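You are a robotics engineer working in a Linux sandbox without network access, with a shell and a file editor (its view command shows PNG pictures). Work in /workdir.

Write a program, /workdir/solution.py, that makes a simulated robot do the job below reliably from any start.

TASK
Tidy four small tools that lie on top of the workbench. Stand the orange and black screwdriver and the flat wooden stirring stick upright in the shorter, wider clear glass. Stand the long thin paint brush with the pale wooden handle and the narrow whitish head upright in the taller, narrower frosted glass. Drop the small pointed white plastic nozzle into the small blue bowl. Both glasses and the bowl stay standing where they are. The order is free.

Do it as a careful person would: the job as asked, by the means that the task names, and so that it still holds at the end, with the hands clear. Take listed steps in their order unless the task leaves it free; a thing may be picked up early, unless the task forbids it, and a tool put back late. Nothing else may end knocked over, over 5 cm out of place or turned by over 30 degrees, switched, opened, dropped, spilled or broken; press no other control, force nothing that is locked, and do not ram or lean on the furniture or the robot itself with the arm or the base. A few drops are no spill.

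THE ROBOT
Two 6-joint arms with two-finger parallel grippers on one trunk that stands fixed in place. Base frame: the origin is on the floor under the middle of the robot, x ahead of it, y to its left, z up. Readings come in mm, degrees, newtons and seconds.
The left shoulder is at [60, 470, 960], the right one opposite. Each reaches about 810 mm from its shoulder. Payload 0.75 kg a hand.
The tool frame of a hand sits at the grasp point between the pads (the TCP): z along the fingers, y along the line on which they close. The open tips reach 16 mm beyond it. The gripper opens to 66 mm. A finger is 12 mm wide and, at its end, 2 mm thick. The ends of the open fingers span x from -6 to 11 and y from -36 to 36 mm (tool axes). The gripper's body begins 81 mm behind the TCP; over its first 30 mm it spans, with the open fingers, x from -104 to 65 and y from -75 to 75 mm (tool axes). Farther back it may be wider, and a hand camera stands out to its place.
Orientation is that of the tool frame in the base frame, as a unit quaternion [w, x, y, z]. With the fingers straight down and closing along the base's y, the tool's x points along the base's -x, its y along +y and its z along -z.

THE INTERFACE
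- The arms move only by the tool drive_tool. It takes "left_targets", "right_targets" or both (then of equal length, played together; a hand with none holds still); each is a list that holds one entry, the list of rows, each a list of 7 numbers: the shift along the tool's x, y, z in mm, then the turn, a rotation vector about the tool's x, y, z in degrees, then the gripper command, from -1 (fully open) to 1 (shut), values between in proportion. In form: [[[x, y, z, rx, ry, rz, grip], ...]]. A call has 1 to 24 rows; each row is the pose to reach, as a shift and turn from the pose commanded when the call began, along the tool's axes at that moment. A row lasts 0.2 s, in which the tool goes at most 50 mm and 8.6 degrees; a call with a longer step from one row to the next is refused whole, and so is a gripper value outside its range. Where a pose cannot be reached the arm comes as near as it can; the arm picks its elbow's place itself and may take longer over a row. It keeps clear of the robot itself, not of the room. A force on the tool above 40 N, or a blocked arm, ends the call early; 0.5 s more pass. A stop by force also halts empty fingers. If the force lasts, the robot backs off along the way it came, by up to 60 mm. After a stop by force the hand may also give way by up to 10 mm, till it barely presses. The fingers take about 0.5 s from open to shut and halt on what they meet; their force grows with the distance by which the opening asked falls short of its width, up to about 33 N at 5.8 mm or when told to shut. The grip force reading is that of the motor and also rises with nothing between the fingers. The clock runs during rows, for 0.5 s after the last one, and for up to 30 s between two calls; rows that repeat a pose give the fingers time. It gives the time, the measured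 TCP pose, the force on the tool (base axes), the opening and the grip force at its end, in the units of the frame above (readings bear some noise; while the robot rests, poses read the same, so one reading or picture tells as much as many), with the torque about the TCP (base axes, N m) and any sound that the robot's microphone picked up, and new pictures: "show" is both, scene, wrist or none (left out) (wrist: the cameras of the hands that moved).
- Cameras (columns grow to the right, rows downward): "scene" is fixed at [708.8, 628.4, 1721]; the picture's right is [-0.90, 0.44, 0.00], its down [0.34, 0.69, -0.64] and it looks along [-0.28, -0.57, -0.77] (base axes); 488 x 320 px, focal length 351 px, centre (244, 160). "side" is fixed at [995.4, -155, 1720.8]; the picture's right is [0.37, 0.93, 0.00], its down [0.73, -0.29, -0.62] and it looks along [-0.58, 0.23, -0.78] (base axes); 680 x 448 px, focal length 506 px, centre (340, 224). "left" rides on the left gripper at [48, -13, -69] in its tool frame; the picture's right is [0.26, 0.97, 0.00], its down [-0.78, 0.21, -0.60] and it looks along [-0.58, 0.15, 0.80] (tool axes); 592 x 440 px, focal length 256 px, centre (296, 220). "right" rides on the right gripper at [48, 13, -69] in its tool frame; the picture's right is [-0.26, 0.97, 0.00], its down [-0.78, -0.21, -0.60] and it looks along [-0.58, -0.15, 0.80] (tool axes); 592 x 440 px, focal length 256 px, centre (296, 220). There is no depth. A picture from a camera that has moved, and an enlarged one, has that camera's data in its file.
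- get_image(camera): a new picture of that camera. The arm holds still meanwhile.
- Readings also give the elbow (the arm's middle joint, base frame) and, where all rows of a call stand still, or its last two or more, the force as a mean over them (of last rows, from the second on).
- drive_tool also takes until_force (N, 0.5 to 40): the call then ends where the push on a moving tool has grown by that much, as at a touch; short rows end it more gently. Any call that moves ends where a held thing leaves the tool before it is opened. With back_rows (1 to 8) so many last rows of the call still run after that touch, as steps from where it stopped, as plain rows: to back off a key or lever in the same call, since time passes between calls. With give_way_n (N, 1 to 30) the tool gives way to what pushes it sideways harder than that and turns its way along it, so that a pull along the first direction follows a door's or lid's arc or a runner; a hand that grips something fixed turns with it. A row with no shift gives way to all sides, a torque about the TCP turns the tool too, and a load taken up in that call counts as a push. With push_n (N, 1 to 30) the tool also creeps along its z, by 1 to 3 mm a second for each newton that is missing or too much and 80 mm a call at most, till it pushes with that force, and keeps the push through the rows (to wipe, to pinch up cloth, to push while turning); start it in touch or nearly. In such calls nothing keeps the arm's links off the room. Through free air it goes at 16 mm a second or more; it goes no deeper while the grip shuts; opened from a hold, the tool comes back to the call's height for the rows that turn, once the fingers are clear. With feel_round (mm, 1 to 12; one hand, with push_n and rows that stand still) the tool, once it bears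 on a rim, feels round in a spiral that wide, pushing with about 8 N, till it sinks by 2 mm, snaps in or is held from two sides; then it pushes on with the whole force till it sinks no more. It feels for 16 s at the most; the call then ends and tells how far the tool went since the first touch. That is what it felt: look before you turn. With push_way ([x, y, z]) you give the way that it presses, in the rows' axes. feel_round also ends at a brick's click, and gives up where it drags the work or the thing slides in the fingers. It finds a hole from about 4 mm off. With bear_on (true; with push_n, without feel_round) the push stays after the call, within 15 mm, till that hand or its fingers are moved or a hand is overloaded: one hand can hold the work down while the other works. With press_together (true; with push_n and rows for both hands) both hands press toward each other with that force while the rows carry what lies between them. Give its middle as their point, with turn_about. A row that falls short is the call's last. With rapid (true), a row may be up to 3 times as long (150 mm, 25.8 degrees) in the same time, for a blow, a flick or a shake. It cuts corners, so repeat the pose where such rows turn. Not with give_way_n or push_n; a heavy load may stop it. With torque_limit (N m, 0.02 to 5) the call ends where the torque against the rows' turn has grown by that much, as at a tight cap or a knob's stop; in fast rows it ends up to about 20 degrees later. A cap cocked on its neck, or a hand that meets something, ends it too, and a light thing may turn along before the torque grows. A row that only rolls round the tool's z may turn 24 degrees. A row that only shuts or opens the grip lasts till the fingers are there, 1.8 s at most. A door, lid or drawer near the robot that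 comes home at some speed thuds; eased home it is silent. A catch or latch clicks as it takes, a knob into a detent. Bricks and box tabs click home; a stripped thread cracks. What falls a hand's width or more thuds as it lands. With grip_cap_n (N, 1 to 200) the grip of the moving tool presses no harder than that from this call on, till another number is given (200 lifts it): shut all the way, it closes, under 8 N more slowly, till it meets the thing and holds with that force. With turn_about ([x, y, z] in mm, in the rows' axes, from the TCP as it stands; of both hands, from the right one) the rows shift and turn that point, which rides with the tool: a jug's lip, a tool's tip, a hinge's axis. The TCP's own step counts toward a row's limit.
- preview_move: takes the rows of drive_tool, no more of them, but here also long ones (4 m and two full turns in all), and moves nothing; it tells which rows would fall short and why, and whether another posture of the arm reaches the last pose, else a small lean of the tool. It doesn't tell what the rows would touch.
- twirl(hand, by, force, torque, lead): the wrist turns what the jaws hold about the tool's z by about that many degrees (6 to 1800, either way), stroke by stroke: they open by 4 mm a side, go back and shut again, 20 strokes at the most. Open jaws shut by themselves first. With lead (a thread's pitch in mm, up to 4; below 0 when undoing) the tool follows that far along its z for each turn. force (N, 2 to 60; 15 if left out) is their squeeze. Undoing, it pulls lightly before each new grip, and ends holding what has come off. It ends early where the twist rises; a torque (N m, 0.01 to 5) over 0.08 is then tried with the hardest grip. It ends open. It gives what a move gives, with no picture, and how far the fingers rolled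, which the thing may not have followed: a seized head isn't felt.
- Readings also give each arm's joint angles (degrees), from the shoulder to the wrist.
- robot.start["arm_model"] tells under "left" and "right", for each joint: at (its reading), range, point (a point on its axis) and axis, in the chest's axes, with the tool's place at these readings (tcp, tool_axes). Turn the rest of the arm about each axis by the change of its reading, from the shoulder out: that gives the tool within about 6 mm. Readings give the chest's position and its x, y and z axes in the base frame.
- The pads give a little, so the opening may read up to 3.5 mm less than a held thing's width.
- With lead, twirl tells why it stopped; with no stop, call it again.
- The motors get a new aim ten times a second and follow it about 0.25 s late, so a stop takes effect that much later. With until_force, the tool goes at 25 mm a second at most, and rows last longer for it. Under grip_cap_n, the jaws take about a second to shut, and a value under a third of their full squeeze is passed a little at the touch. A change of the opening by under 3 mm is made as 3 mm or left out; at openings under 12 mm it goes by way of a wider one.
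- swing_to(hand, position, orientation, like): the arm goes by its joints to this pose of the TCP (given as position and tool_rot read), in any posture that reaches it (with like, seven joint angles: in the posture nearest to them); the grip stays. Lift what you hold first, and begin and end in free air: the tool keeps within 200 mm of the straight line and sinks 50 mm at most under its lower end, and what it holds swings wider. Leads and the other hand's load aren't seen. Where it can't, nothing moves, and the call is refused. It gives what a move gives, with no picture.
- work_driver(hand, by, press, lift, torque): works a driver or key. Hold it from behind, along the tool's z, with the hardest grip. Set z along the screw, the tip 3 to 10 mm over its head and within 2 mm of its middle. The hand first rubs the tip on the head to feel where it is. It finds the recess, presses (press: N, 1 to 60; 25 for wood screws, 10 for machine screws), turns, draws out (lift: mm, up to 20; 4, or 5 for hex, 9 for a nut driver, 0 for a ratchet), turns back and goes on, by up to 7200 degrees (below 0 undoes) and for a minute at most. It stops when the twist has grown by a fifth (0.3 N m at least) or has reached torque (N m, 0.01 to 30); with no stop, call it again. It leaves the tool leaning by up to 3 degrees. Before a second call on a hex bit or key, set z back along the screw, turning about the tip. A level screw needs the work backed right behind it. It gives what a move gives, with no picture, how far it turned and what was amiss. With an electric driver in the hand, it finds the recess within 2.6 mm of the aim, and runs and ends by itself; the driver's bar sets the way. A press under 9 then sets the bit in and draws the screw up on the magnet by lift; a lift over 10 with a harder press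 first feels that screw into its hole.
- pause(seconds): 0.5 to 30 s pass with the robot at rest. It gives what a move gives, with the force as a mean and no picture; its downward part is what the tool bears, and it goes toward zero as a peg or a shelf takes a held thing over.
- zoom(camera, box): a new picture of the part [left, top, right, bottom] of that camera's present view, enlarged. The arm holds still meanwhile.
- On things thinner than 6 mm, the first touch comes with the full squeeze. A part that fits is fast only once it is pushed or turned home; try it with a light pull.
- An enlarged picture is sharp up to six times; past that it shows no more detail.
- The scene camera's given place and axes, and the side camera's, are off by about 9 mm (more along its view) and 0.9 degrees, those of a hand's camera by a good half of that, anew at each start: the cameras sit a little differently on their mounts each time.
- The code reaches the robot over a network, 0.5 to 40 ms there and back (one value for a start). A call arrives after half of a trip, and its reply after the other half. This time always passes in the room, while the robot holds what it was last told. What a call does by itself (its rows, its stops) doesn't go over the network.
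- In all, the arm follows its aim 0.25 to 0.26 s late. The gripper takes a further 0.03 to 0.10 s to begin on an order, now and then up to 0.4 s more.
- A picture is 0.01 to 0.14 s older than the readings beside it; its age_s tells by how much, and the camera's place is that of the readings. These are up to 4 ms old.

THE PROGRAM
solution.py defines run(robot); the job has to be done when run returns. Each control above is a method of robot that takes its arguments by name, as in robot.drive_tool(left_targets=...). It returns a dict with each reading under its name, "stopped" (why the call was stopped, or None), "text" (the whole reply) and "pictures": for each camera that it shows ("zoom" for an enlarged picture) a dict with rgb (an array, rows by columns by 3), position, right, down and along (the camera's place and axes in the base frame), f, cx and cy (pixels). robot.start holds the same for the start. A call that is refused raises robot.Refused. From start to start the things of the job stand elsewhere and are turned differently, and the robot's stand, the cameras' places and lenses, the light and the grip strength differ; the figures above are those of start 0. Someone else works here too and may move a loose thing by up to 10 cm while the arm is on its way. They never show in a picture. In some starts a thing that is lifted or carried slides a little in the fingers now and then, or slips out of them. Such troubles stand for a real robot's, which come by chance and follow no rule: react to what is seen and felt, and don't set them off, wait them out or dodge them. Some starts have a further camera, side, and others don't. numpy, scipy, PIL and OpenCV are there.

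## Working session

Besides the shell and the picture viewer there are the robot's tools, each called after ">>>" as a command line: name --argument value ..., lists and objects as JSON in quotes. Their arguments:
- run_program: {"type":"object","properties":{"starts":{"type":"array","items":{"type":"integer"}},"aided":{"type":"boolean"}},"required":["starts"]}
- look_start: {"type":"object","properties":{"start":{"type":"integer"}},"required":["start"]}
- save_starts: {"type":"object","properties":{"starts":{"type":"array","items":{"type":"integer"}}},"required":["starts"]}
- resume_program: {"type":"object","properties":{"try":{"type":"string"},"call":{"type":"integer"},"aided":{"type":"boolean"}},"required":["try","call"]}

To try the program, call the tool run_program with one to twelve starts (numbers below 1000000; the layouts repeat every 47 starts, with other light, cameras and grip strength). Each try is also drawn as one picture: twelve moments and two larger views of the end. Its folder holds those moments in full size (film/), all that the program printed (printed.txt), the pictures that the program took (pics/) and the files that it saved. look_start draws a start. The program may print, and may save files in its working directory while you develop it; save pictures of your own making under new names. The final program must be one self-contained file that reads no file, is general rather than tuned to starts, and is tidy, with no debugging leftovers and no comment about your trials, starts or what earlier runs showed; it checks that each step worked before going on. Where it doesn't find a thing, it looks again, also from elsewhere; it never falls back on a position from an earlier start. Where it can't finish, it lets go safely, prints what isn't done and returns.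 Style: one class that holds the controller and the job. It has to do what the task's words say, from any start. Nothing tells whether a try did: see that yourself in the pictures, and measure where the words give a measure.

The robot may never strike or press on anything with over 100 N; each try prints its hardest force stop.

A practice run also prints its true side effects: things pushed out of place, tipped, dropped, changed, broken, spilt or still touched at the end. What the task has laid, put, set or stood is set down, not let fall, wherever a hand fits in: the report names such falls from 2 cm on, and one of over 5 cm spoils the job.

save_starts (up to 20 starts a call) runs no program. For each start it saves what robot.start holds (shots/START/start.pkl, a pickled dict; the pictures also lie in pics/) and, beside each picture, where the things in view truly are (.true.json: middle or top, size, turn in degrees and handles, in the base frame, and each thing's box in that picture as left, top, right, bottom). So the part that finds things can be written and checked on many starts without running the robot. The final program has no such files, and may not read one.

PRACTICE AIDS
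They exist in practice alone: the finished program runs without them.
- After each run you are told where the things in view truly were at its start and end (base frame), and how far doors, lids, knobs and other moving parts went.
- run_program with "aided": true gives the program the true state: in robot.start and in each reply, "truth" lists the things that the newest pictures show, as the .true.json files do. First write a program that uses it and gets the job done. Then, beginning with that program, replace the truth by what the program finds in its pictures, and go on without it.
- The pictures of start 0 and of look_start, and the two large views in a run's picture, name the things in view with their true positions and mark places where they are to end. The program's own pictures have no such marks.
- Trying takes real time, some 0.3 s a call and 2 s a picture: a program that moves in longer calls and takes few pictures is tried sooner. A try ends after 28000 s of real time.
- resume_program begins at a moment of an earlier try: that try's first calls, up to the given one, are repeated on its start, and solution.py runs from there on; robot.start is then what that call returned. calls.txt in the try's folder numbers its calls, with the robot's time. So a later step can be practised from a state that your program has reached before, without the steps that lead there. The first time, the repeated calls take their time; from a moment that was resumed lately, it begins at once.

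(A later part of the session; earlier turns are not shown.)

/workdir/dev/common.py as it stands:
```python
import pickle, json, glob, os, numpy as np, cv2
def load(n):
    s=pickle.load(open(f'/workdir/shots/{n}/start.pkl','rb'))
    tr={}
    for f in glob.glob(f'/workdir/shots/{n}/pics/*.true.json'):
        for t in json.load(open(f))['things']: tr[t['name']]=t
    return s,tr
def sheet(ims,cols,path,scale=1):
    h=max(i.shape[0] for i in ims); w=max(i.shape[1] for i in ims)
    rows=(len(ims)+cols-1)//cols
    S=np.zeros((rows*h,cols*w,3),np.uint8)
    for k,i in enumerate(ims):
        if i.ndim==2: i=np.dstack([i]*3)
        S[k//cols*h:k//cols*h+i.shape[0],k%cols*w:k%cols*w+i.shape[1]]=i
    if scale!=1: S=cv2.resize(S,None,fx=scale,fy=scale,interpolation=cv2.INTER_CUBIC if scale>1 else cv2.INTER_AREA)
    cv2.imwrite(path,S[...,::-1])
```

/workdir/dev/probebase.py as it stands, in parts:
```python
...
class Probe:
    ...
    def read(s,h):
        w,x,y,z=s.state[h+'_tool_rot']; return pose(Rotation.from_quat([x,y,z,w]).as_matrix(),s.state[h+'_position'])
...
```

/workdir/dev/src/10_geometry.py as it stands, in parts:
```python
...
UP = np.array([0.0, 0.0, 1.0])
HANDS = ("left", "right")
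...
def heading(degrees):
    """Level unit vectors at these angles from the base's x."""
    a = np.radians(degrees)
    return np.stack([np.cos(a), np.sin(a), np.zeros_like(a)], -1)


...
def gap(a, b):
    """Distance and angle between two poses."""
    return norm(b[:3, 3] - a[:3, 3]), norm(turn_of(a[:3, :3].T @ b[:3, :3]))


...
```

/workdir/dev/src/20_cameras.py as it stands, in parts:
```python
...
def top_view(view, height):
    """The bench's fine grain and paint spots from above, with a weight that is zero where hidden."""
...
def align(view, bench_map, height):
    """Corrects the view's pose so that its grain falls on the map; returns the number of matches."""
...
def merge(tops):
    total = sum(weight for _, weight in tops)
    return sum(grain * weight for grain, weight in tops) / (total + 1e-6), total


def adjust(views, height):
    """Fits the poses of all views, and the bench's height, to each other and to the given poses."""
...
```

>>> run_program --starts '[1,2,3,4,5,6,7,8,9,10,11,12]' --aided true

```text
start 1: the program ran to its end; ended at 13 s after 52 calls; force stops 0; side effects: none; picture: runs/009_start1/film.png
truly, at the start (base frame, mm): sash brush middle [410.0, 354.0, 923.0], turned -178.0 degrees; frosted glass middle [579.0, 246.0, 938.0], turned 22.0 degrees; cross screwdriver middle [363.0, 238.0, 895.0], turned -19.0 degrees; drinking glass middle [462.0, 104.0, 929.0], turned -79.0 degrees; stirring stick middle [432.0, -10.0, 882.0], turned 175.0 degrees; cartridge nozzle middle [543.0, -144.0, 887.0], turned -127.0 degrees; small bowl middle [662.0, -176.0, 902.0], turned 80.0 degrees; cordless driver bit middle [370.0, 412.0, 908.0], turned to -0.5 degrees (shut 0.0, open 360.0); cordless driver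 direction switch middle [496.0, 398.0, 907.0], slid to 0.0 (shut 0.0, open 14.0); cordless driver trigger middle [447.0, 476.0, 909.0], slid to -0.0 (shut 0.0, open 8.0); cordless driver middle [459.0, 485.0, 909.0], turned -170.0 degrees
truly, at the end (base frame, mm): sash brush middle [410.0, 354.0, 923.0], turned -178.0 degrees; frosted glass middle [579.0, 246.0, 938.0], turned 22.0 degrees; cross screwdriver middle [363.0, 238.0, 895.0], turned -19.0 degrees; drinking glass middle [462.0, 104.0, 929.0], turned -79.0 degrees; stirring stick middle [432.0, -10.0, 882.0], turned 175.0 degrees; cartridge nozzle middle [543.0, -144.0, 887.0], turned -127.0 degrees; small bowl middle [662.0, -176.0, 902.0], turned 80.0 degrees; cordless driver bit middle [370.0, 412.0, 908.0], turned to -0.5 degrees (shut 0.0, open 360.0); cordless driver trigger middle [447.0, 476.0, 909.0], slid to -0.0 (shut 0.0, open 8.0); cordless driver direction switch middle [496.0, 398.0, 907.0], slid to 0.0 (shut 0.0, open 14.0); cordless driver middle [459.0, 485.0, 909.0], turned -170.0 degrees; battery pack A middle [457.0, 593.0, 911.0], turned -170.0 degrees
truly, parts that move: cordless driver bit turns from 0 (shut) to 360 (open) degrees: -0.5 at the start, -0.5 to -0.5 on the way, -0.5 at the end; cordless driver direction switch slides from 0 (shut) to 14 (open) mm: 0 at the start, 0 to 0 on the way, 0 at the end; cordless driver trigger slides from 0 (shut) to 8 (open) mm: -0 at the start, -0 to -0 on the way, -0 at the end; battery pack A latch turns from 0 (shut) to 60 (open) degrees: 0 at the start, 0 to 0 on the way, 0 at the end

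start 2: the program ran to its end; ended at 13 s after 52 calls; force stops 0; side effects: none; picture: runs/009_start2/film.png
truly, at the start (base frame, mm): sash brush middle [459.0, 360.0, 922.0], turned -178.0 degrees; frosted glass middle [604.0, 305.0, 938.0], turned 47.0 degrees; cross screwdriver middle [516.0, 255.0, 895.0], turned 87.0 degrees; drinking glass middle [622.0, 6.0, 929.0], turned 109.0 degrees; stirring stick middle [408.0, 41.0, 882.0], turned 103.0 degrees; cartridge nozzle middle [458.0, -178.0, 887.0], turned -41.0 degrees; small bowl middle [683.0, -134.0, 902.0], turned 105.0 degrees; cordless driver bit middle [420.0, 412.0, 908.0], turned to -0.5 degrees (shut 0.0, open 360.0)
truly, at the end (base frame, mm): sash brush middle [459.0, 360.0, 922.0], turned -178.0 degrees; frosted glass middle [604.0, 305.0, 938.0], turned 47.0 degrees; cross screwdriver middle [516.0, 255.0, 895.0], turned 87.0 degrees; drinking glass middle [622.0, 6.0, 929.0], turned 109.0 degrees; stirring stick middle [408.0, 41.0, 882.0], turned 103.0 degrees; cartridge nozzle middle [458.0, -178.0, 887.0], turned -41.0 degrees; small bowl middle [683.0, -134.0, 902.0], turned 105.0 degrees; cordless driver bit middle [420.0, 412.0, 908.0], turned to -0.5 degrees (shut 0.0, open 360.0); cordless driver trigger middle [497.0, 476.0, 909.0], slid to -0.0 (shut 0.0, open 8.0); cordless driver middle [509.0, 485.0, 909.0], turned -170.0 degrees; cordless driver direction switch middle [546.0, 398.0, 907.0], slid to 0.0 (shut 0.0, open 14.0); battery pack A middle [507.0, 593.0, 911.0], turned -170.0 degrees; battery pack A latch middle [547.0, 603.0, 911.0], turned to 0.0 degrees (shut 0.0, open 60.0)
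truly, parts that move: cordless driver bit turns from 0 (shut) to 360 (open) degrees: -0.5 at the start, -0.5 to -0.5 on the way, -0.5 at the end; cordless driver trigger slides from 0 (shut) to 8 (open) mm: -0 at the start, -0 to -0 on the way, -0 at the end; cordless driver direction switch slides from 0 (shut) to 14 (open) mm: 0 at the start, 0 to 0 on the way, 0 at the end; battery pack A latch turns from 0 (shut) to 60 (open) degrees: 0 at the start, 0 to 0 on the way, 0 at the end

start 3: the program ran to its end; ended at 14 s after 55 calls; force stops 0; side effects: none; picture: runs/009_start3/film.png
truly, at the start (base frame, mm): sash brush middle [460.0, 310.0, 922.0], turned -178.0 degrees; frosted glass middle [648.0, 188.0, 938.0], turned -114.0 degrees; cross screwdriver middle [403.0, 77.0, 895.0], turned 78.0 degrees; drinking glass middle [608.0, 16.0, 929.0], turned 26.0 degrees; stirring stick middle [553.0, -68.0, 882.0], turned -4.0 degrees; cartridge nozzle middle [471.0, -175.0, 887.0], turned 0.0 degrees; small bowl middle [639.0, -188.0, 902.0], turned 91.0 degrees; cordless driver bit middle [420.0, 362.0, 908.0], turned to -0.5 degrees (shut 0.0, open 360.0); cordless driver direction switch middle [546.0, 348.0, 907.0], slid to 0.0 (shut 0.0, open 14.0)
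truly, at the end (base frame, mm): sash brush middle [460.0, 310.0, 922.0], turned -178.0 degrees; frosted glass middle [648.0, 188.0, 938.0], turned -114.0 degrees; cross screwdriver middle [403.0, 77.0, 895.0], turned 78.0 degrees; drinking glass middle [608.0, 16.0, 929.0], turned 26.0 degrees; stirring stick middle [553.0, -68.0, 882.0], turned -4.0 degrees; cartridge nozzle middle [471.0, -175.0, 887.0], turned 0.0 degrees; small bowl middle [639.0, -188.0, 902.0], turned 91.0 degrees; cordless driver bit middle [420.0, 362.0, 908.0], turned to -0.5 degrees (shut 0.0, open 360.0); cordless driver trigger middle [497.0, 426.0, 909.0], slid to -0.0 (shut 0.0, open 8.0); cordless driver middle [510.0, 434.0, 909.0], turned -170.0 degrees; cordless driver direction switch middle [546.0, 348.0, 907.0], slid to 0.0 (shut 0.0, open 14.0); battery pack A middle [507.0, 543.0, 911.0], turned -170.0 degrees
truly, parts that move: cordless driver bit turns from 0 (shut) to 360 (open) degrees: -0.5 at the start, -0.5 to -0.5 on the way, -0.5 at the end; cordless driver direction switch slides from 0 (shut) to 14 (open) mm: 0 at the start, 0 to 0 on the way, 0 at the end; cordless driver trigger slides from 0 (shut) to 8 (open) mm: -0 at the start, -0 to -0 on the way, -0 at the end; battery pack A latch turns from 0 (shut) to 60 (open) degrees: 0 at the start, 0 to 0 on the way, 0 at the end

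start 4: the program ran to its end; ended at 14 s after 50 calls; force stops 0; side effects: none; picture: runs/009_start4/film.png
truly, at the start (base frame, mm): sash brush middle [460.0, 310.0, 922.0], turned -178.0 degrees; frosted glass middle [569.0, 239.0, 938.0], turned 1.0 degrees; cross screwdriver middle [474.0, 127.0, 895.0], turned -153.0 degrees; drinking glass middle [636.0, 13.0, 929.0], turned 12.0 degrees; stirring stick middle [475.0, -63.0, 882.0], turned 0.0 degrees; cartridge nozzle middle [562.0, -115.0, 887.0], turned -165.0 degrees; small bowl middle [734.0, -149.0, 902.0], turned 77.0 degrees; cordless driver bit middle [420.0, 362.0, 908.0], turned to -0.5 degrees (shut 0.0, open 360.0)
truly, at the end (base frame, mm): sash brush middle [460.0, 310.0, 922.0], turned -178.0 degrees; frosted glass middle [569.0, 239.0, 938.0], turned 1.0 degrees; cross screwdriver middle [474.0, 127.0, 895.0], turned -153.0 degrees; drinking glass middle [636.0, 13.0, 929.0], turned 12.0 degrees; stirring stick middle [475.0, -63.0, 882.0], turned 0.0 degrees; cartridge nozzle middle [562.0, -115.0, 887.0], turned -165.0 degrees; small bowl middle [734.0, -149.0, 902.0], turned 77.0 degrees; cordless driver bit middle [420.0, 362.0, 908.0], turned to -0.5 degrees (shut 0.0, open 360.0); cordless driver trigger middle [497.0, 426.0, 909.0], slid to -0.0 (shut 0.0, open 8.0); cordless driver middle [510.0, 434.0, 909.0], turned -170.0 degrees; cordless driver direction switch middle [546.0, 348.0, 907.0], slid to 0.0 (shut 0.0, open 14.0); battery pack A middle [507.0, 543.0, 911.0], turned -170.0 degrees; battery pack A latch middle [548.0, 553.0, 911.0], turned to 0.0 degrees (shut 0.0, open 60.0)
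truly, parts that move: cordless driver bit turns from 0 (shut) to 360 (open) degrees: -0.5 at the start, -0.5 to -0.5 on the way, -0.5 at the end; cordless driver trigger slides from 0 (shut) to 8 (open) mm: -0 at the start, -0 to -0 on the way, -0 at the end; cordless driver direction switch slides from 0 (shut) to 14 (open) mm: 0 at the start, 0 to 0 on the way, 0 at the end; battery pack A latch turns from 0 (shut) to 60 (open) degrees: 0 at the start, 0 to 0 on the way, 0 at the end

start 5: the program ran to its end; ended at 14 s after 48 calls; force stops 0; side effects: none; picture: runs/009_start5/film.png
truly, at the start (base frame, mm): sash brush middle [359.0, 360.0, 922.0], turned -178.0 degrees; frosted glass middle [529.0, 299.0, 938.0], turned 131.0 degrees; cross screwdriver middle [304.0, 172.0, 895.0], turned 17.0 degrees; drinking glass middle [525.0, 73.0, 929.0], turned -115.0 degrees; stirring stick middle [420.0, -10.0, 882.0], turned 0.0 degrees; cartridge nozzle middle [275.0, -101.0, 887.0], turned 11.0 degrees; small bowl middle [626.0, -162.0, 902.0], turned 48.0 degrees; cordless driver bit middle [320.0, 412.0, 908.0], turned to -0.5 degrees (shut 0.0, open 360.0); cordless driver direction switch middle [446.0, 398.0, 907.0], slid to 0.0 (shut 0.0, open 14.0); cordless driver trigger middle [397.0, 476.0, 909.0], slid to -0.0 (shut 0.0, open 8.0); cordless driver middle [409.0, 485.0, 909.0], turned -170.0 degrees
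truly, at the end (base frame, mm): sash brush middle [359.0, 360.0, 922.0], turned -178.0 degrees; frosted glass middle [529.0, 299.0, 938.0], turned 131.0 degrees; cross screwdriver middle [304.0, 172.0, 895.0], turned 17.0 degrees; drinking glass middle [525.0, 73.0, 929.0], turned -115.0 degrees; stirring stick middle [420.0, -10.0, 882.0], turned 0.0 degrees; cartridge nozzle middle [275.0, -101.0, 887.0], turned 11.0 degrees; small bowl middle [626.0, -162.0, 902.0], turned 48.0 degrees; cordless driver bit middle [320.0, 412.0, 908.0], turned to -0.5 degrees (shut 0.0, open 360.0); cordless driver direction switch middle [446.0, 398.0, 907.0], slid to 0.0 (shut 0.0, open 14.0); cordless driver trigger middle [397.0, 476.0, 909.0], slid to -0.0 (shut 0.0, open 8.0); cordless driver middle [409.0, 485.0, 909.0], turned -170.0 degrees; battery pack A middle [407.0, 593.0, 911.0], turned -170.0 degrees; battery pack A latch middle [447.0, 603.0, 911.0], turned to 0.0 degrees (shut 0.0, open 60.0)
truly, parts that move: cordless driver bit turns from 0 (shut) to 360 (open) degrees: -0.5 at the start, -0.5 to -0.5 on the way, -0.5 at the end; cordless driver direction switch slides from 0 (shut) to 14 (open) mm: 0 at the start, 0 to 0 on the way, 0 at the end; cordless driver trigger slides from 0 (shut) to 8 (open) mm: -0 at the start, -0 to -0 on the way, -0 at the end; battery pack A latch turns from 0 (shut) to 60 (open) degrees: 0 at the start, 0 to 0 on the way, 0 at the end

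start 6: the program ran to its end; ended at 15 s after 52 calls; force stops 0; side effects: none; picture: runs/009_start6/film.png
truly, at the start (base frame, mm): sash brush middle [459.0, 360.0, 922.0], turned -178.0 degrees; frosted glass middle [534.0, 311.0, 938.0], turned -159.0 degrees; cross screwdriver middle [406.0, 226.0, 895.0], turned 90.0 degrees; drinking glass middle [568.0, 76.0, 929.0], turned 100.0 degrees; stirring stick middle [537.0, 4.0, 882.0], turned 2.0 degrees; cartridge nozzle middle [509.0, -140.0, 887.0], turned 44.0 degrees; small bowl middle [658.0, -159.0, 902.0], turned 142.0 degrees; cordless driver bit middle [420.0, 412.0, 908.0], turned to -0.5 degrees (shut 0.0, open 360.0); cordless driver direction switch middle [546.0, 398.0, 907.0], slid to 0.0 (shut 0.0, open 14.0); cordless driver trigger middle [497.0, 476.0, 909.0], slid to -0.0 (shut 0.0, open 8.0)
truly, at the end (base frame, mm): sash brush middle [459.0, 360.0, 922.0], turned -178.0 degrees; frosted glass middle [534.0, 311.0, 938.0], turned -159.0 degrees; cross screwdriver middle [406.0, 226.0, 895.0], turned 90.0 degrees; drinking glass middle [568.0, 76.0, 929.0], turned 100.0 degrees; stirring stick middle [537.0, 4.0, 882.0], turned 2.0 degrees; cartridge nozzle middle [509.0, -140.0, 887.0], turned 44.0 degrees; small bowl middle [658.0, -159.0, 902.0], turned 142.0 degrees; cordless driver bit middle [420.0, 412.0, 908.0], turned to -0.5 degrees (shut 0.0, open 360.0); cordless driver trigger middle [497.0, 476.0, 909.0], slid to -0.0 (shut 0.0, open 8.0); cordless driver middle [509.0, 485.0, 909.0], turned -170.0 degrees; cordless driver direction switch middle [546.0, 398.0, 907.0], slid to 0.0 (shut 0.0, open 14.0); battery pack A middle [507.0, 593.0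, 911.0], turned -170.0 degrees
truly, parts that move: cordless driver bit turns from 0 (shut) to 360 (open) degrees: -0.5 at the start, -0.5 to -0.5 on the way, -0.5 at the end; cordless driver direction switch slides from 0 (shut) to 14 (open) mm: 0 at the start, 0 to 0 on the way, 0 at the end; cordless driver trigger slides from 0 (shut) to 8 (open) mm: -0 at the start, -0 to -0 on the way, -0 at the end; battery pack A latch turns from 0 (shut) to 60 (open) degrees: 0 at the start, 0 to 0 on the way, 0 at the end

start 7: the program ran to its end; ended at 14 s after 50 calls; force stops 0; side effects: none; picture: runs/009_start7/film.png
truly, at the start (base frame, mm): sash brush middle [409.0, 360.0, 922.0], turned -178.0 degrees; frosted glass middle [628.0, 295.0, 938.0], turned -47.0 degrees; cross screwdriver middle [363.0, 178.0, 895.0], turned -49.0 degrees; drinking glass middle [588.0, 158.0, 929.0], turned -77.0 degrees; stirring stick middle [500.0, -32.0, 882.0], turned -175.0 degrees; cartridge nozzle middle [346.0, -144.0, 887.0], turned 0.0 degrees; small bowl middle [505.0, -162.0, 902.0], turned 59.0 degrees; cordless driver bit middle [370.0, 412.0, 908.0], turned to -0.5 degrees (shut 0.0, open 360.0); cordless driver direction switch middle [496.0, 398.0, 907.0], slid to 0.0 (shut 0.0, open 14.0); cordless driver trigger middle [447.0, 476.0, 909.0], slid to -0.0 (shut 0.0, open 8.0); cordless driver middle [459.0, 485.0, 909.0], turned -170.0 degrees
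truly, at the end (base frame, mm): sash brush middle [409.0, 360.0, 922.0], turned -178.0 degrees; frosted glass middle [628.0, 295.0, 938.0], turned -47.0 degrees; cross screwdriver middle [363.0, 178.0, 895.0], turned -49.0 degrees; drinking glass middle [588.0, 158.0, 929.0], turned -77.0 degrees; stirring stick middle [500.0, -32.0, 882.0], turned -175.0 degrees; cartridge nozzle middle [346.0, -144.0, 887.0], turned 0.0 degrees; small bowl middle [505.0, -162.0, 902.0], turned 59.0 degrees; cordless driver bit middle [370.0, 412.0, 908.0], turned to -0.5 degrees (shut 0.0, open 360.0); cordless driver trigger middle [447.0, 476.0, 909.0], slid to -0.0 (shut 0.0, open 8.0); cordless driver middle [459.0, 485.0, 909.0], turned -170.0 degrees; cordless driver direction switch middle [496.0, 398.0, 907.0], slid to 0.0 (shut 0.0, open 14.0); battery pack A middle [457.0, 593.0, 911.0], turned -170.0 degrees; battery pack A latch middle [497.0, 603.0, 911.0], turned to 0.0 degrees (shut 0.0, open 60.0)
truly, parts that move: cordless driver bit turns from 0 (shut) to 360 (open) degrees: -0.5 at the start, -0.5 to -0.5 on the way, -0.5 at the end; cordless driver direction switch slides from 0 (shut) to 14 (open) mm: 0 at the start, 0 to 0 on the way, 0 at the end; cordless driver trigger slides from 0 (shut) to 8 (open) mm: -0 at the start, -0 to -0 on the way, -0 at the end; battery pack A latch turns from 0 (shut) to 60 (open) degrees: 0 at the start, 0 to 0 on the way, 0 at the end

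start 8: the program ran to its end; ended at 13 s after 52 calls; force stops 0; side effects: none; picture: runs/009_start8/film.png
truly, at the start (base frame, mm): sash brush middle [459.0, 310.0, 922.0], turned -178.0 degrees; frosted glass middle [672.0, 280.0, 938.0], turned -17.0 degrees; cross screwdriver middle [446.0, 150.0, 895.0], turned 163.0 degrees; drinking glass middle [467.0, 22.0, 929.0], turned -117.0 degrees; stirring stick middle [520.0, -60.0, 882.0], turned 0.0 degrees; cartridge nozzle middle [394.0, -155.0, 887.0], turned -100.0 degrees; small bowl middle [638.0, -179.0, 902.0], turned 60.0 degrees; cordless driver bit middle [420.0, 362.0, 908.0], turned to -0.5 degrees (shut 0.0, open 360.0)
truly, at the end (base frame, mm): sash brush middle [459.0, 310.0, 922.0], turned -178.0 degrees; frosted glass middle [672.0, 280.0, 938.0], turned -17.0 degrees; cross screwdriver middle [446.0, 150.0, 895.0], turned 163.0 degrees; drinking glass middle [467.0, 22.0, 929.0], turned -117.0 degrees; stirring stick middle [520.0, -60.0, 882.0], turned 0.0 degrees; cartridge nozzle middle [394.0, -155.0, 887.0], turned -100.0 degrees; small bowl middle [638.0, -179.0, 902.0], turned 60.0 degrees; cordless driver bit middle [420.0, 362.0, 908.0], turned to -0.5 degrees (shut 0.0, open 360.0); cordless driver trigger middle [497.0, 426.0, 909.0], slid to -0.0 (shut 0.0, open 8.0); cordless driver middle [509.0, 435.0, 909.0], turned -170.0 degrees; cordless driver direction switch middle [546.0, 348.0, 907.0], slid to 0.0 (shut 0.0, open 14.0); battery pack A middle [507.0, 543.0, 911.0], turned -170.0 degrees; battery pack A latch middle [547.0, 553.0, 911.0], turned to 0.0 degrees (shut 0.0, open 60.0)
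truly, parts that move: cordless driver bit turns from 0 (shut) to 360 (open) degrees: -0.5 at the start, -0.5 to -0.5 on the way, -0.5 at the end; cordless driver direction switch slides from 0 (shut) to 14 (open) mm: 0 at the start, 0 to 0 on the way, 0 at the end; battery pack A latch turns from 0 (shut) to 60 (open) degrees: 0 at the start, 0 to 0 on the way, 0 at the end; cordless driver trigger slides from 0 (shut) to 8 (open) mm: -0 at the start, -0 to -0 on the way, -0 at the end

start 9: the program ran to its end; ended at 13 s after 52 calls; force stops 0; side effects: none; picture: runs/009_start9/film.png
truly, at the start (base frame, mm): sash brush middle [409.0, 407.0, 929.0], turned -180.0 degrees; frosted glass middle [589.0, 284.0, 938.0], turned 88.0 degrees; cross screwdriver middle [330.0, 247.0, 895.0], turned -170.0 degrees; drinking glass middle [407.0, 120.0, 929.0], turned -159.0 degrees; stirring stick middle [563.0, -31.0, 882.0], turned -96.0 degrees; cartridge nozzle middle [292.0, 19.0, 887.0], turned 84.0 degrees; small bowl middle [689.0, -79.0, 902.0], turned -104.0 degrees; cordless driver bit middle [370.0, 462.0, 908.0], turned to -0.5 degrees (shut 0.0, open 360.0); cordless driver direction switch middle [496.0, 448.0, 907.0], slid to 0.0 (shut 0.0, open 14.0); cordless driver trigger middle [447.0, 526.0, 909.0], slid to -0.0 (shut 0.0, open 8.0); cordless driver middle [459.0, 535.0, 909.0], turned -170.0 degrees
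truly, at the end (base frame, mm): sash brush middle [409.0, 407.0, 929.0], turned -180.0 degrees; frosted glass middle [589.0, 284.0, 938.0], turned 88.0 degrees; cross screwdriver middle [330.0, 247.0, 895.0], turned -170.0 degrees; drinking glass middle [407.0, 120.0, 929.0], turned -159.0 degrees; stirring stick middle [563.0, -31.0, 882.0], turned -96.0 degrees; cartridge nozzle middle [292.0, 19.0, 887.0], turned 84.0 degrees; small bowl middle [689.0, -79.0, 902.0], turned -104.0 degrees; cordless driver bit middle [370.0, 462.0, 908.0], turned to -0.5 degrees (shut 0.0, open 360.0); cordless driver direction switch middle [496.0, 448.0, 907.0], slid to 0.0 (shut 0.0, open 14.0); cordless driver trigger middle [447.0, 526.0, 909.0], slid to -0.0 (shut 0.0, open 8.0); cordless driver middle [459.0, 535.0, 909.0], turned -170.0 degrees; battery pack A middle [457.0, 643.0, 911.0], turned -170.0 degrees
truly, parts that move: cordless driver bit turns from 0 (shut) to 360 (open) degrees: -0.5 at the start, -0.5 to -0.5 on the way, -0.5 at the end; cordless driver direction switch slides from 0 (shut) to 14 (open) mm: 0 at the start, 0 to 0 on the way, 0 at the end; cordless driver trigger slides from 0 (shut) to 8 (open) mm: -0 at the start, -0 to -0 on the way, -0 at the end

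start 10: the program ran to its end; ended at 14 s after 57 calls; force stops 0; side effects: none; picture: runs/009_start10/film.png
truly, at the start (base frame, mm): sash brush middle [459.0, 410.0, 922.0], turned -178.0 degrees; frosted glass middle [597.0, 292.0, 938.0], turned -169.0 degrees; cross screwdriver middle [396.0, 175.0, 895.0], turned 71.0 degrees; drinking glass middle [533.0, 133.0, 929.0], turned -121.0 degrees; stirring stick middle [520.0, 40.0, 882.0], turned 0.0 degrees; cartridge nozzle middle [494.0, -107.0, 887.0], turned -10.0 degrees; small bowl middle [608.0, -103.0, 902.0], turned 1.0 degrees; cordless driver bit middle [420.0, 462.0, 908.0], turned to -0.5 degrees (shut 0.0, open 360.0)
truly, at the end (base frame, mm): sash brush middle [459.0, 410.0, 922.0], turned -178.0 degrees; frosted glass middle [597.0, 292.0, 938.0], turned -169.0 degrees; cross screwdriver middle [396.0, 175.0, 895.0], turned 71.0 degrees; drinking glass middle [533.0, 133.0, 929.0], turned -121.0 degrees; stirring stick middle [520.0, 40.0, 882.0], turned 0.0 degrees; cartridge nozzle middle [494.0, -107.0, 887.0], turned -10.0 degrees; small bowl middle [608.0, -103.0, 902.0], turned 1.0 degrees; cordless driver bit middle [420.0, 462.0, 908.0], turned to -0.5 degrees (shut 0.0, open 360.0); cordless driver trigger middle [497.0, 526.0, 909.0], slid to -0.0 (shut 0.0, open 8.0); cordless driver direction switch middle [546.0, 448.0, 907.0], slid to 0.0 (shut 0.0, open 14.0); cordless driver middle [509.0, 535.0, 909.0], turned -170.0 degrees; battery pack A middle [507.0, 643.0, 911.0], turned -170.0 degrees; battery pack A latch middle [547.0, 653.0, 911.0], turned to 0.0 degrees (shut 0.0, open 60.0)
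truly, parts that move: cordless driver bit turns from 0 (shut) to 360 (open) degrees: -0.5 at the start, -0.5 to -0.5 on the way, -0.5 at the end; cordless driver trigger slides from 0 (shut) to 8 (open) mm: -0 at the start, -0 to -0 on the way, -0 at the end; cordless driver direction switch slides from 0 (shut) to 14 (open) mm: 0 at the start, 0 to 0 on the way, 0 at the end; battery pack A latch turns from 0 (shut) to 60 (open) degrees: 0 at the start, 0 to 0 on the way, 0 at the end

start 11: the program ran to its end; ended at 15 s after 55 calls; force stops 0; side effects: none; picture: runs/009_start11/film.png
truly, at the start (base frame, mm): sash brush middle [459.0, 310.0, 922.0], turned -178.0 degrees; frosted glass middle [524.0, 272.0, 938.0], turned 169.0 degrees; cross screwdriver middle [470.0, 118.0, 895.0], turned 164.0 degrees; drinking glass middle [475.0, 14.0, 929.0], turned 163.0 degrees; stirring stick middle [520.0, -60.0, 882.0], turned 0.0 degrees; cartridge nozzle middle [385.0, -139.0, 887.0], turned 137.0 degrees; small bowl middle [721.0, -174.0, 902.0], turned 62.0 degrees; cordless driver bit middle [420.0, 362.0, 908.0], turned to -0.5 degrees (shut 0.0, open 360.0); cordless driver direction switch middle [546.0, 348.0, 907.0], slid to 0.0 (shut 0.0, open 14.0); cordless driver trigger middle [497.0, 426.0, 909.0], slid to -0.0 (shut 0.0, open 8.0); cordless driver middle [509.0, 435.0, 909.0], turned -170.0 degrees
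truly, at the end (base frame, mm): sash brush middle [459.0, 310.0, 922.0], turned -178.0 degrees; frosted glass middle [524.0, 272.0, 938.0], turned 169.0 degrees; cross screwdriver middle [470.0, 118.0, 895.0], turned 164.0 degrees; drinking glass middle [475.0, 14.0, 929.0], turned 163.0 degrees; stirring stick middle [520.0, -60.0, 882.0], turned 0.0 degrees; cartridge nozzle middle [385.0, -139.0, 887.0], turned 137.0 degrees; small bowl middle [721.0, -174.0, 902.0], turned 62.0 degrees; cordless driver bit middle [420.0, 362.0, 908.0], turned to -0.5 degrees (shut 0.0, open 360.0); cordless driver trigger middle [497.0, 426.0, 909.0], slid to -0.0 (shut 0.0, open 8.0); cordless driver middle [509.0, 435.0, 909.0], turned -170.0 degrees; cordless driver direction switch middle [546.0, 348.0, 907.0], slid to 0.0 (shut 0.0, open 14.0); battery pack A middle [507.0, 543.0, 911.0], turned -170.0 degrees; battery pack A latch middle [547.0, 553.0, 911.0], turned to 0.0 degrees (shut 0.0, open 60.0)
truly, parts that move: cordless driver bit turns from 0 (shut) to 360 (open) degrees: -0.5 at the start, -0.5 to -0.5 on the way, -0.5 at the end; cordless driver direction switch slides from 0 (shut) to 14 (open) mm: 0 at the start, 0 to 0 on the way, 0 at the end; cordless driver trigger slides from 0 (shut) to 8 (open) mm: -0 at the start, -0 to -0 on the way, -0 at the end; battery pack A latch turns from 0 (shut) to 60 (open) degrees: 0 at the start, 0 to 0 on the way, 0 at the end

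start 12: the program ran to its end; ended at 15 s after 50 calls; force stops 0; side effects: none; picture: runs/009_start12/film.png
truly, at the start (base frame, mm): sash brush middle [460.0, 357.0, 930.0], turned -179.0 degrees; frosted glass middle [558.0, 296.0, 938.0], turned -51.0 degrees; cross screwdriver middle [404.0, 171.0, 895.0], turned -138.0 degrees; drinking glass middle [568.0, 157.0, 929.0], turned -123.0 degrees; stirring stick middle [464.0, -15.0, 882.0], turned -172.0 degrees; cartridge nozzle middle [421.0, -164.0, 887.0], turned 143.0 degrees; small bowl middle [651.0, -127.0, 902.0], turned 86.0 degrees; cordless driver bit middle [420.0, 412.0, 908.0], turned to -0.5 degrees (shut 0.0, open 360.0); cordless driver direction switch middle [546.0, 398.0, 907.0], slid to 0.0 (shut 0.0, open 14.0)
truly, at the end (base frame, mm): sash brush middle [460.0, 357.0, 930.0], turned -179.0 degrees; frosted glass middle [558.0, 296.0, 938.0], turned -51.0 degrees; cross screwdriver middle [404.0, 171.0, 895.0], turned -138.0 degrees; drinking glass middle [568.0, 157.0, 929.0], turned -123.0 degrees; stirring stick middle [464.0, -15.0, 882.0], turned -172.0 degrees; cartridge nozzle middle [421.0, -164.0, 887.0], turned 143.0 degrees; small bowl middle [651.0, -127.0, 902.0], turned 86.0 degrees; cordless driver bit middle [420.0, 412.0, 908.0], turned to -0.5 degrees (shut 0.0, open 360.0); cordless driver trigger middle [497.0, 476.0, 909.0], slid to -0.0 (shut 0.0, open 8.0); cordless driver middle [509.0, 485.0, 909.0], turned -170.0 degrees; cordless driver direction switch middle [546.0, 398.0, 907.0], slid to 0.0 (shut 0.0, open 14.0); battery pack A middle [507.0, 593.0, 911.0], turned -170.0 degrees; battery pack A latch middle [547.0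, 603.0, 911.0], turned to 0.0 degrees (shut 0.0, open 60.0)
truly, parts that move: cordless driver bit turns from 0 (shut) to 360 (open) degrees: -0.5 at the start, -0.5 to -0.5 on the way, -0.5 at the end; cordless driver direction switch slides from 0 (shut) to 14 (open) mm: 0 at the start, 0 to 0 on the way, 0 at the end; battery pack A latch turns from 0 (shut) to 60 (open) degrees: 0 at the start, 0 to 0 on the way, 0 at the end; cordless driver trigger slides from 0 (shut) to 8 (open) mm: -0 at the start, -0 to -0 on the way, -0 at the end
```

```bash
cd /workdir/dev; cat >> common.py <<'EOF'
np.set_printoptions(precision=1,suppress=True,linewidth=220)
def src(g,*names):
    for f in sorted(glob.glob('/workdir/dev/src/*.py')):
        if not names or os.path.basename(f)[:2] in names: exec(compile(open(f).read(),f,'exec'),g)
def survey(n): return pickle.load(open(f'/workdir/runs/009_start{n}/survey.pkl','rb'))
EOF
cat > t_reg2.py <<'EOF'
import sys,time
from common import *
src(globals(),'10','20')
for n in map(int,sys.argv[1:]):
    S=survey(n); H=880.
    fixed=[v for v in S['views'] if v.name not in HANDS]; hand=[v for v in S['views'] if v.name in HANDS]
    t=time.time()
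    fixed.sort(key=lambda v:-v.f)
    done=[fixed[0]]; tops=[top_view(fixed[0],H)]; cnt=[]
    for v in fixed[1:]+hand:
        k=align(v,merge(tops),H); cnt.append(int(k))
        if k: tops.append(top_view(v,H)); done.append(v)
    t1=time.time()-t
    H=adjust(done,H); H=adjust(done,H)
    print(n,cnt,'H %.1f'%H,'t %.1f %.1f'%(t1,time.time()-t),[ (v.name[0],)+tuple(np.round(gap(v.given,v.frame),1).tolist()) for v in done])
    for v,b in zip(hand,S['big']): b.frame=v.frame; b.wood=v.wood
    for v in S['views']: v.cache={}
    pickle.dump(dict(fixed=fixed,hand=hand,big=S['big'],H=H,truth=S['truth'],start=S['start']),open(f'/tmp/reg{n}.pkl','wb'))
EOF
(python t_reg2.py 1 2 3 4 5 6 > /tmp/a.txt &  python t_reg2.py 7 8 9 10 11 12 > /tmp/b.txt; wait); cat /tmp/a.txt /tmp/b.txt
```

```text
1 [159, 157, 155, 169, 145, 189, 142, 174] H 878.8 t 3.0 6.7 [('s', 9.5, 1.0), ('s', 2.6, 0.5), ('r', 6.5, 2.7), ('l', 8.3, 3.5), ('l', 8.8, 3.2), ('l', 7.4, 3.2), ('l', 7.7, 3.5), ('r', 7.8, 2.6), ('r', 5.9, 2.7)]
2 [154, 74, 125, 127, 134, 154, 104, 90] H 879.1 t 2.8 6.4 [('s', 11.7, 0.6), ('s', 13.4, 0.8), ('r', 2.7, 2.1), ('l', 6.8, 3.7), ('l', 4.3, 3.7), ('l', 3.5, 4.0), ('l', 6.6, 3.7), ('r', 8.6, 2.3), ('r', 4.8, 2.0)]
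3 [166, 138, 120, 136, 154, 140, 151, 155] H 880.6 t 3.0 6.8 [('s', 7.6, 1.2), ('s', 16.8, 0.7), ('r', 5.8, 6.5), ('l', 10.0, 2.0), ('l', 7.5, 1.9), ('l', 9.6, 1.9), ('l', 10.1, 2.0), ('r', 6.8, 6.3), ('r', 5.3, 6.3)]
4 [171, 129, 170, 152, 170, 192, 135, 126] H 877.3 t 3.1 6.8 [('s', 12.9, 0.4), ('s', 10.7, 0.5), ('r', 3.8, 1.7), ('l', 5.1, 4.3), ('l', 4.5, 4.1), ('l', 4.6, 4.0), ('l', 4.8, 4.3), ('r', 5.7, 1.8), ('r', 3.7, 1.6)]
5 [170, 143, 170, 191, 178, 198, 159, 172] H 879.2 t 2.9 6.6 [('s', 10.2, 0.2), ('s', 6.2, 0.6), ('r', 4.8, 4.7), ('l', 4.1, 1.3), ('l', 3.3, 1.5), ('l', 3.6, 1.5), ('l', 4.1, 1.3), ('r', 4.2, 4.6), ('r', 4.9, 5.0)]
6 [151, 86, 148, 151, 170, 166, 101, 118] H 882.0 t 3.9 7.6 [('s', 6.9, 0.6), ('s', 6.3, 0.9), ('r', 2.6, 3.5), ('l', 5.5, 1.8), ('l', 6.9, 1.5), ('l', 5.7, 1.5), ('l', 5.7, 1.8), ('r', 4.6, 3.6), ('r', 2.8, 3.2)]
7 [173, 77, 174, 178, 157, 175, 117, 43] H 879.7 t 3.5 7.4 [('s', 3.3, 1.1), ('s', 4.4, 0.8), ('r', 5.6, 2.3), ('l', 6.4, 3.0), ('l', 5.9, 3.1), ('l', 6.4, 2.7), ('l', 6.6, 2.8), ('r', 6.8, 2.2), ('r', 7.8, 2.2)]
8 [164, 165, 179, 140, 63, 170, 177, 181] H 880.5 t 3.2 6.8 [('s', 4.3, 0.4), ('s', 3.5, 0.2), ('r', 2.3, 6.4), ('l', 2.4, 5.1), ('l', 0.8, 5.2), ('l', 2.3, 5.4), ('l', 2.7, 5.1), ('r', 8.0, 6.0), ('r', 2.7, 6.2)]
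9 [156, 91, 148, 156, 155, 161, 128, 119] H 879.5 t 2.9 6.8 [('s', 3.8, 0.6), ('s', 3.9, 0.3), ('r', 2.3, 2.6), ('l', 0.0, 2.6), ('l', 1.5, 2.6), ('l', 0.8, 2.8), ('l', 0.2, 2.6), ('r', 3.2, 2.7), ('r', 2.6, 2.7)]
10 [162, 73, 179, 180, 177, 193, 110, 112] H 876.4 t 3.2 7.1 [('s', 10.1, 0.8), ('s', 8.4, 0.7), ('r', 1.6, 4.2), ('l', 4.2, 5.5), ('l', 4.9, 6.1), ('l', 4.7, 6.1), ('l', 3.0, 5.5), ('r', 4.1, 4.4), ('r', 3.7, 4.2)]
11 [165, 119, 139, 35, 131, 148, 123, 142] H 880.0 t 3.7 7.6 [('s', 8.5, 0.7), ('s', 9.3, 0.4), ('r', 2.5, 3.0), ('l', 4.9, 3.4), ('l', 3.5, 3.0), ('l', 4.4, 3.1), ('l', 5.8, 3.4), ('r', 2.9, 3.1), ('r', 1.6, 3.0)]
12 [162, 123, 143, 141, 162, 160, 60, 144] H 878.5 t 3.7 7.6 [('s', 9.3, 0.8), ('s', 2.7, 0.4), ('r', 6.6, 4.7), ('l', 5.3, 2.6), ('l', 1.1, 2.7), ('l', 4.9, 2.9), ('l', 5.1, 2.6), ('r', 10.8, 4.5), ('r', 6.0, 4.7)]
```

```bash
cd /workdir/dev; cat > t_show.py <<'EOF'
import sys
from common import *
src(globals(),'10','20')
R=pickle.load(open(f'/tmp/reg{sys.argv[1]}.pkl','rb'))
print([v.rgb.shape for v in R['fixed']])
sheet([R['big'][i].rgb for i in (0,1,2,6)],2,'a.png',0.7)
sheet([v.rgb for v in R['fixed']],1,'b.png',0.9)
EOF
python t_show.py 4
```

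```text
[(896, 1360, 3), (640, 976, 3)]
```

View /workdir/dev/a.png

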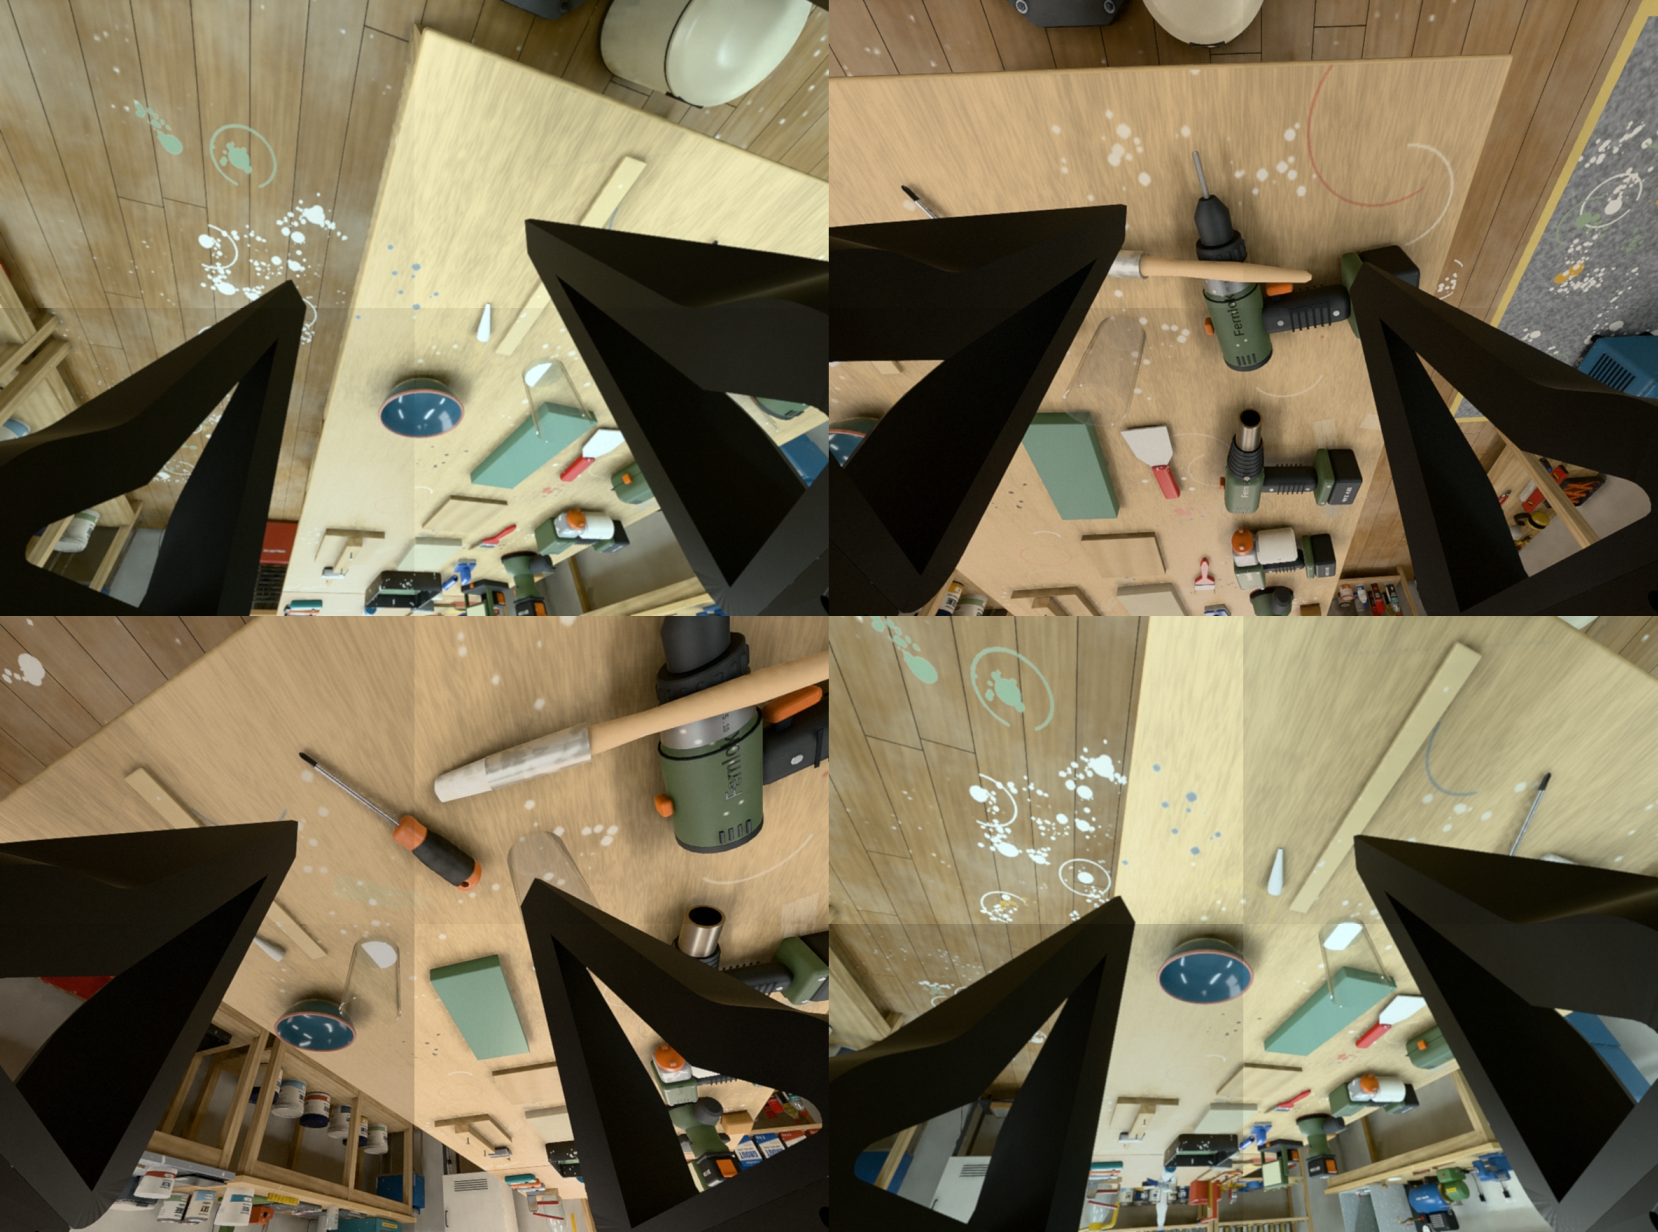

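View /workdir/dev/b.png

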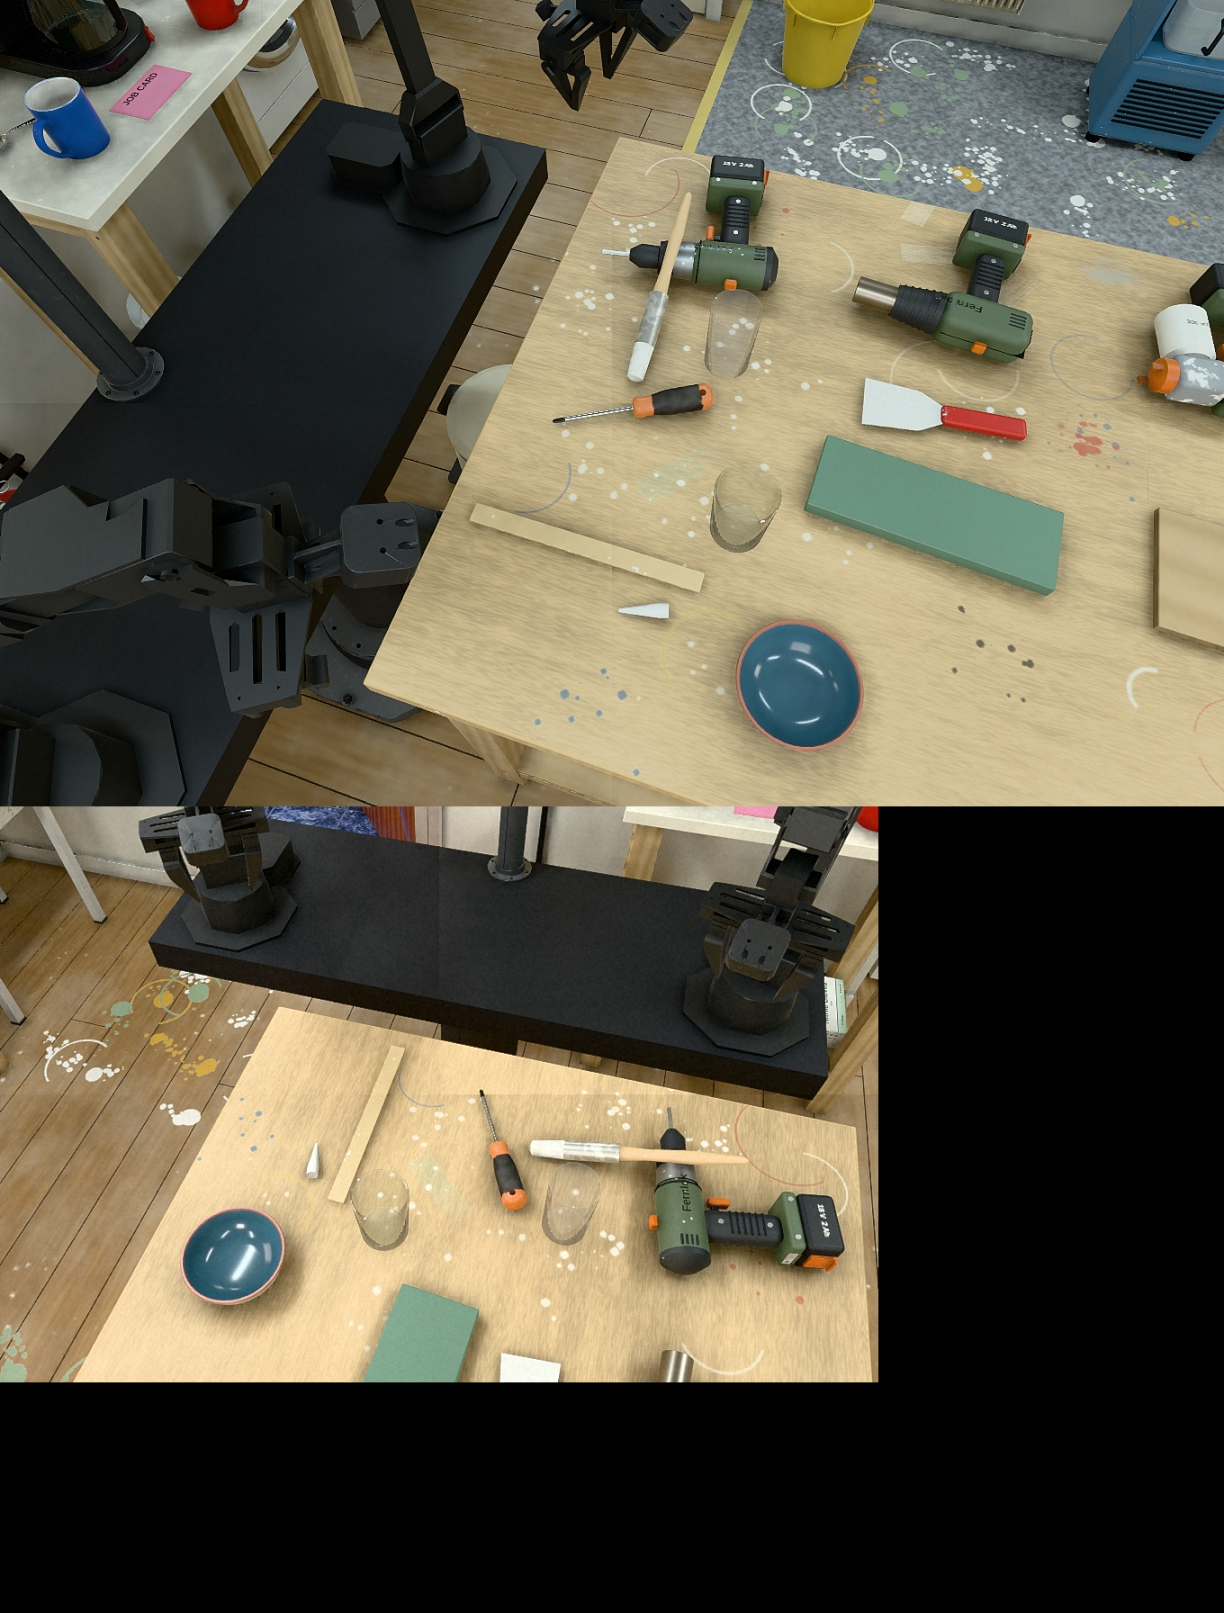

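```bash
cd /workdir/dev; python - <<'EOF'
from common import *
src(globals(),'10','20')
R=pickle.load(open('/tmp/reg9.pkl','rb'))
for t in R['truth']:
    if 'driver ' not in t['name'] or 'screw' in t['name']: print({k:v for k,v in t.items() if k not in('box','boxes')})
print(R['start']['arm_model']['left']['range'])
EOF
cat > src/30_things.py <<'EOF'


# ---------------------------------------------------------------- the things, fitted to the pictures
# A thing's frame has its origin at the end that is to point down and its z along the thing.

def line(start, end):
    return np.linspace(start, end, 13)[1::2]


def arcs(height, radius, first, last, count):
    """Pieces of a ring about the axis; the angle 0 faces the camera."""
    ends = np.linspace(first, last, count + 1)
    return [heading(line(a, b)) * radius + height * UP for a, b in zip(ends, ends[1:])]


def round_shape(profile, rings, colours, **more):
    """A turned body: (height, radius) along it, rings that show as edges, and stretches of one colour."""
    heights, radii = np.array(profile, float).T
    outline = [line((0, sign * r0, h0), (0, sign * r1, h1))
               for (h0, r0), (h1, r1) in zip(profile, profile[1:]) if h1 - h0 > 7 for sign in (1, -1)]
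    for height, *span in rings:
        outline += arcs(height, np.interp(height, heights, radii), *span)
    spots = {}
    for colour, low, high, *around in colours:
        along = line(low, high)[:, None]
        ring = heading(np.array(around or [-30.0, 0, 30]))[:, None] * np.interp(along, heights, radii)
        spots.setdefault(colour, []).append((ring + along * UP).reshape(-1, 3))
    return Record(heights=heights, radii=radii, length=heights[-1], flat=False, outline=np.array(outline),
                  spots=spots, **more)
EOF
```

```text
{'name': 'sash brush', 'centre': [409.0, 407.0, 929.0], 'size': [26.0, 26.0, 285.0], 'yaw': -180.0, 'tilt': 83, 'foot_top_z': [900.0, 959.0]}
{'name': 'frosted glass', 'centre': [589.0, 284.0, 938.0], 'size': [63.0, 61.0, 115.0], 'yaw': 88.0, 'tilt': 0, 'foot_top_z': [880.0, 995.0]}
{'name': 'cross screwdriver', 'centre': [330.0, 247.0, 895.0], 'size': [204.0, 34.0, 31.0], 'yaw': -170.0, 'tilt': 0, 'foot_top_z': [880.0, 911.0], 'handles': [[386.0, 257.0, 895.0]]}
{'name': 'drinking glass', 'centre': [407.0, 120.0, 929.0], 'size': [72.0, 70.0, 98.0], 'yaw': -159.0, 'tilt': 0, 'foot_top_z': [880.0, 978.0]}
{'name': 'stirring stick', 'centre': [563.0, -31.0, 882.0], 'size': [280.0, 24.0, 5.0], 'yaw': -96.0, 'tilt': 0, 'foot_top_z': [880.0, 885.0]}
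{'name': 'cartridge nozzle', 'centre': [292.0, 19.0, 887.0], 'size': [56.0, 16.0, 15.0], 'yaw': 84.0, 'tilt': 1, 'foot_top_z': [879.0, 895.0]}
{'name': 'small bowl', 'centre': [689.0, -79.0, 902.0], 'size': [128.0, 125.0, 44.0], 'yaw': -104.0, 'tilt': 0, 'foot_top_z': [880.0, 924.0]}
{'name': 'cordless driver', 'centre': [459.0, 535.0, 909.0], 'size': [162.0, 60.0, 168.0], 'yaw': -170.0, 'tilt': 89, 'foot_top_z': [877.0, 940.0]}
[[-175.0, 175.0], [-104.0, 70.0], [0.0, 0.0], [2.0, 178.0], [-175.0, 175.0], [-105.0, 126.0], [-175.0, 175.0]]
```

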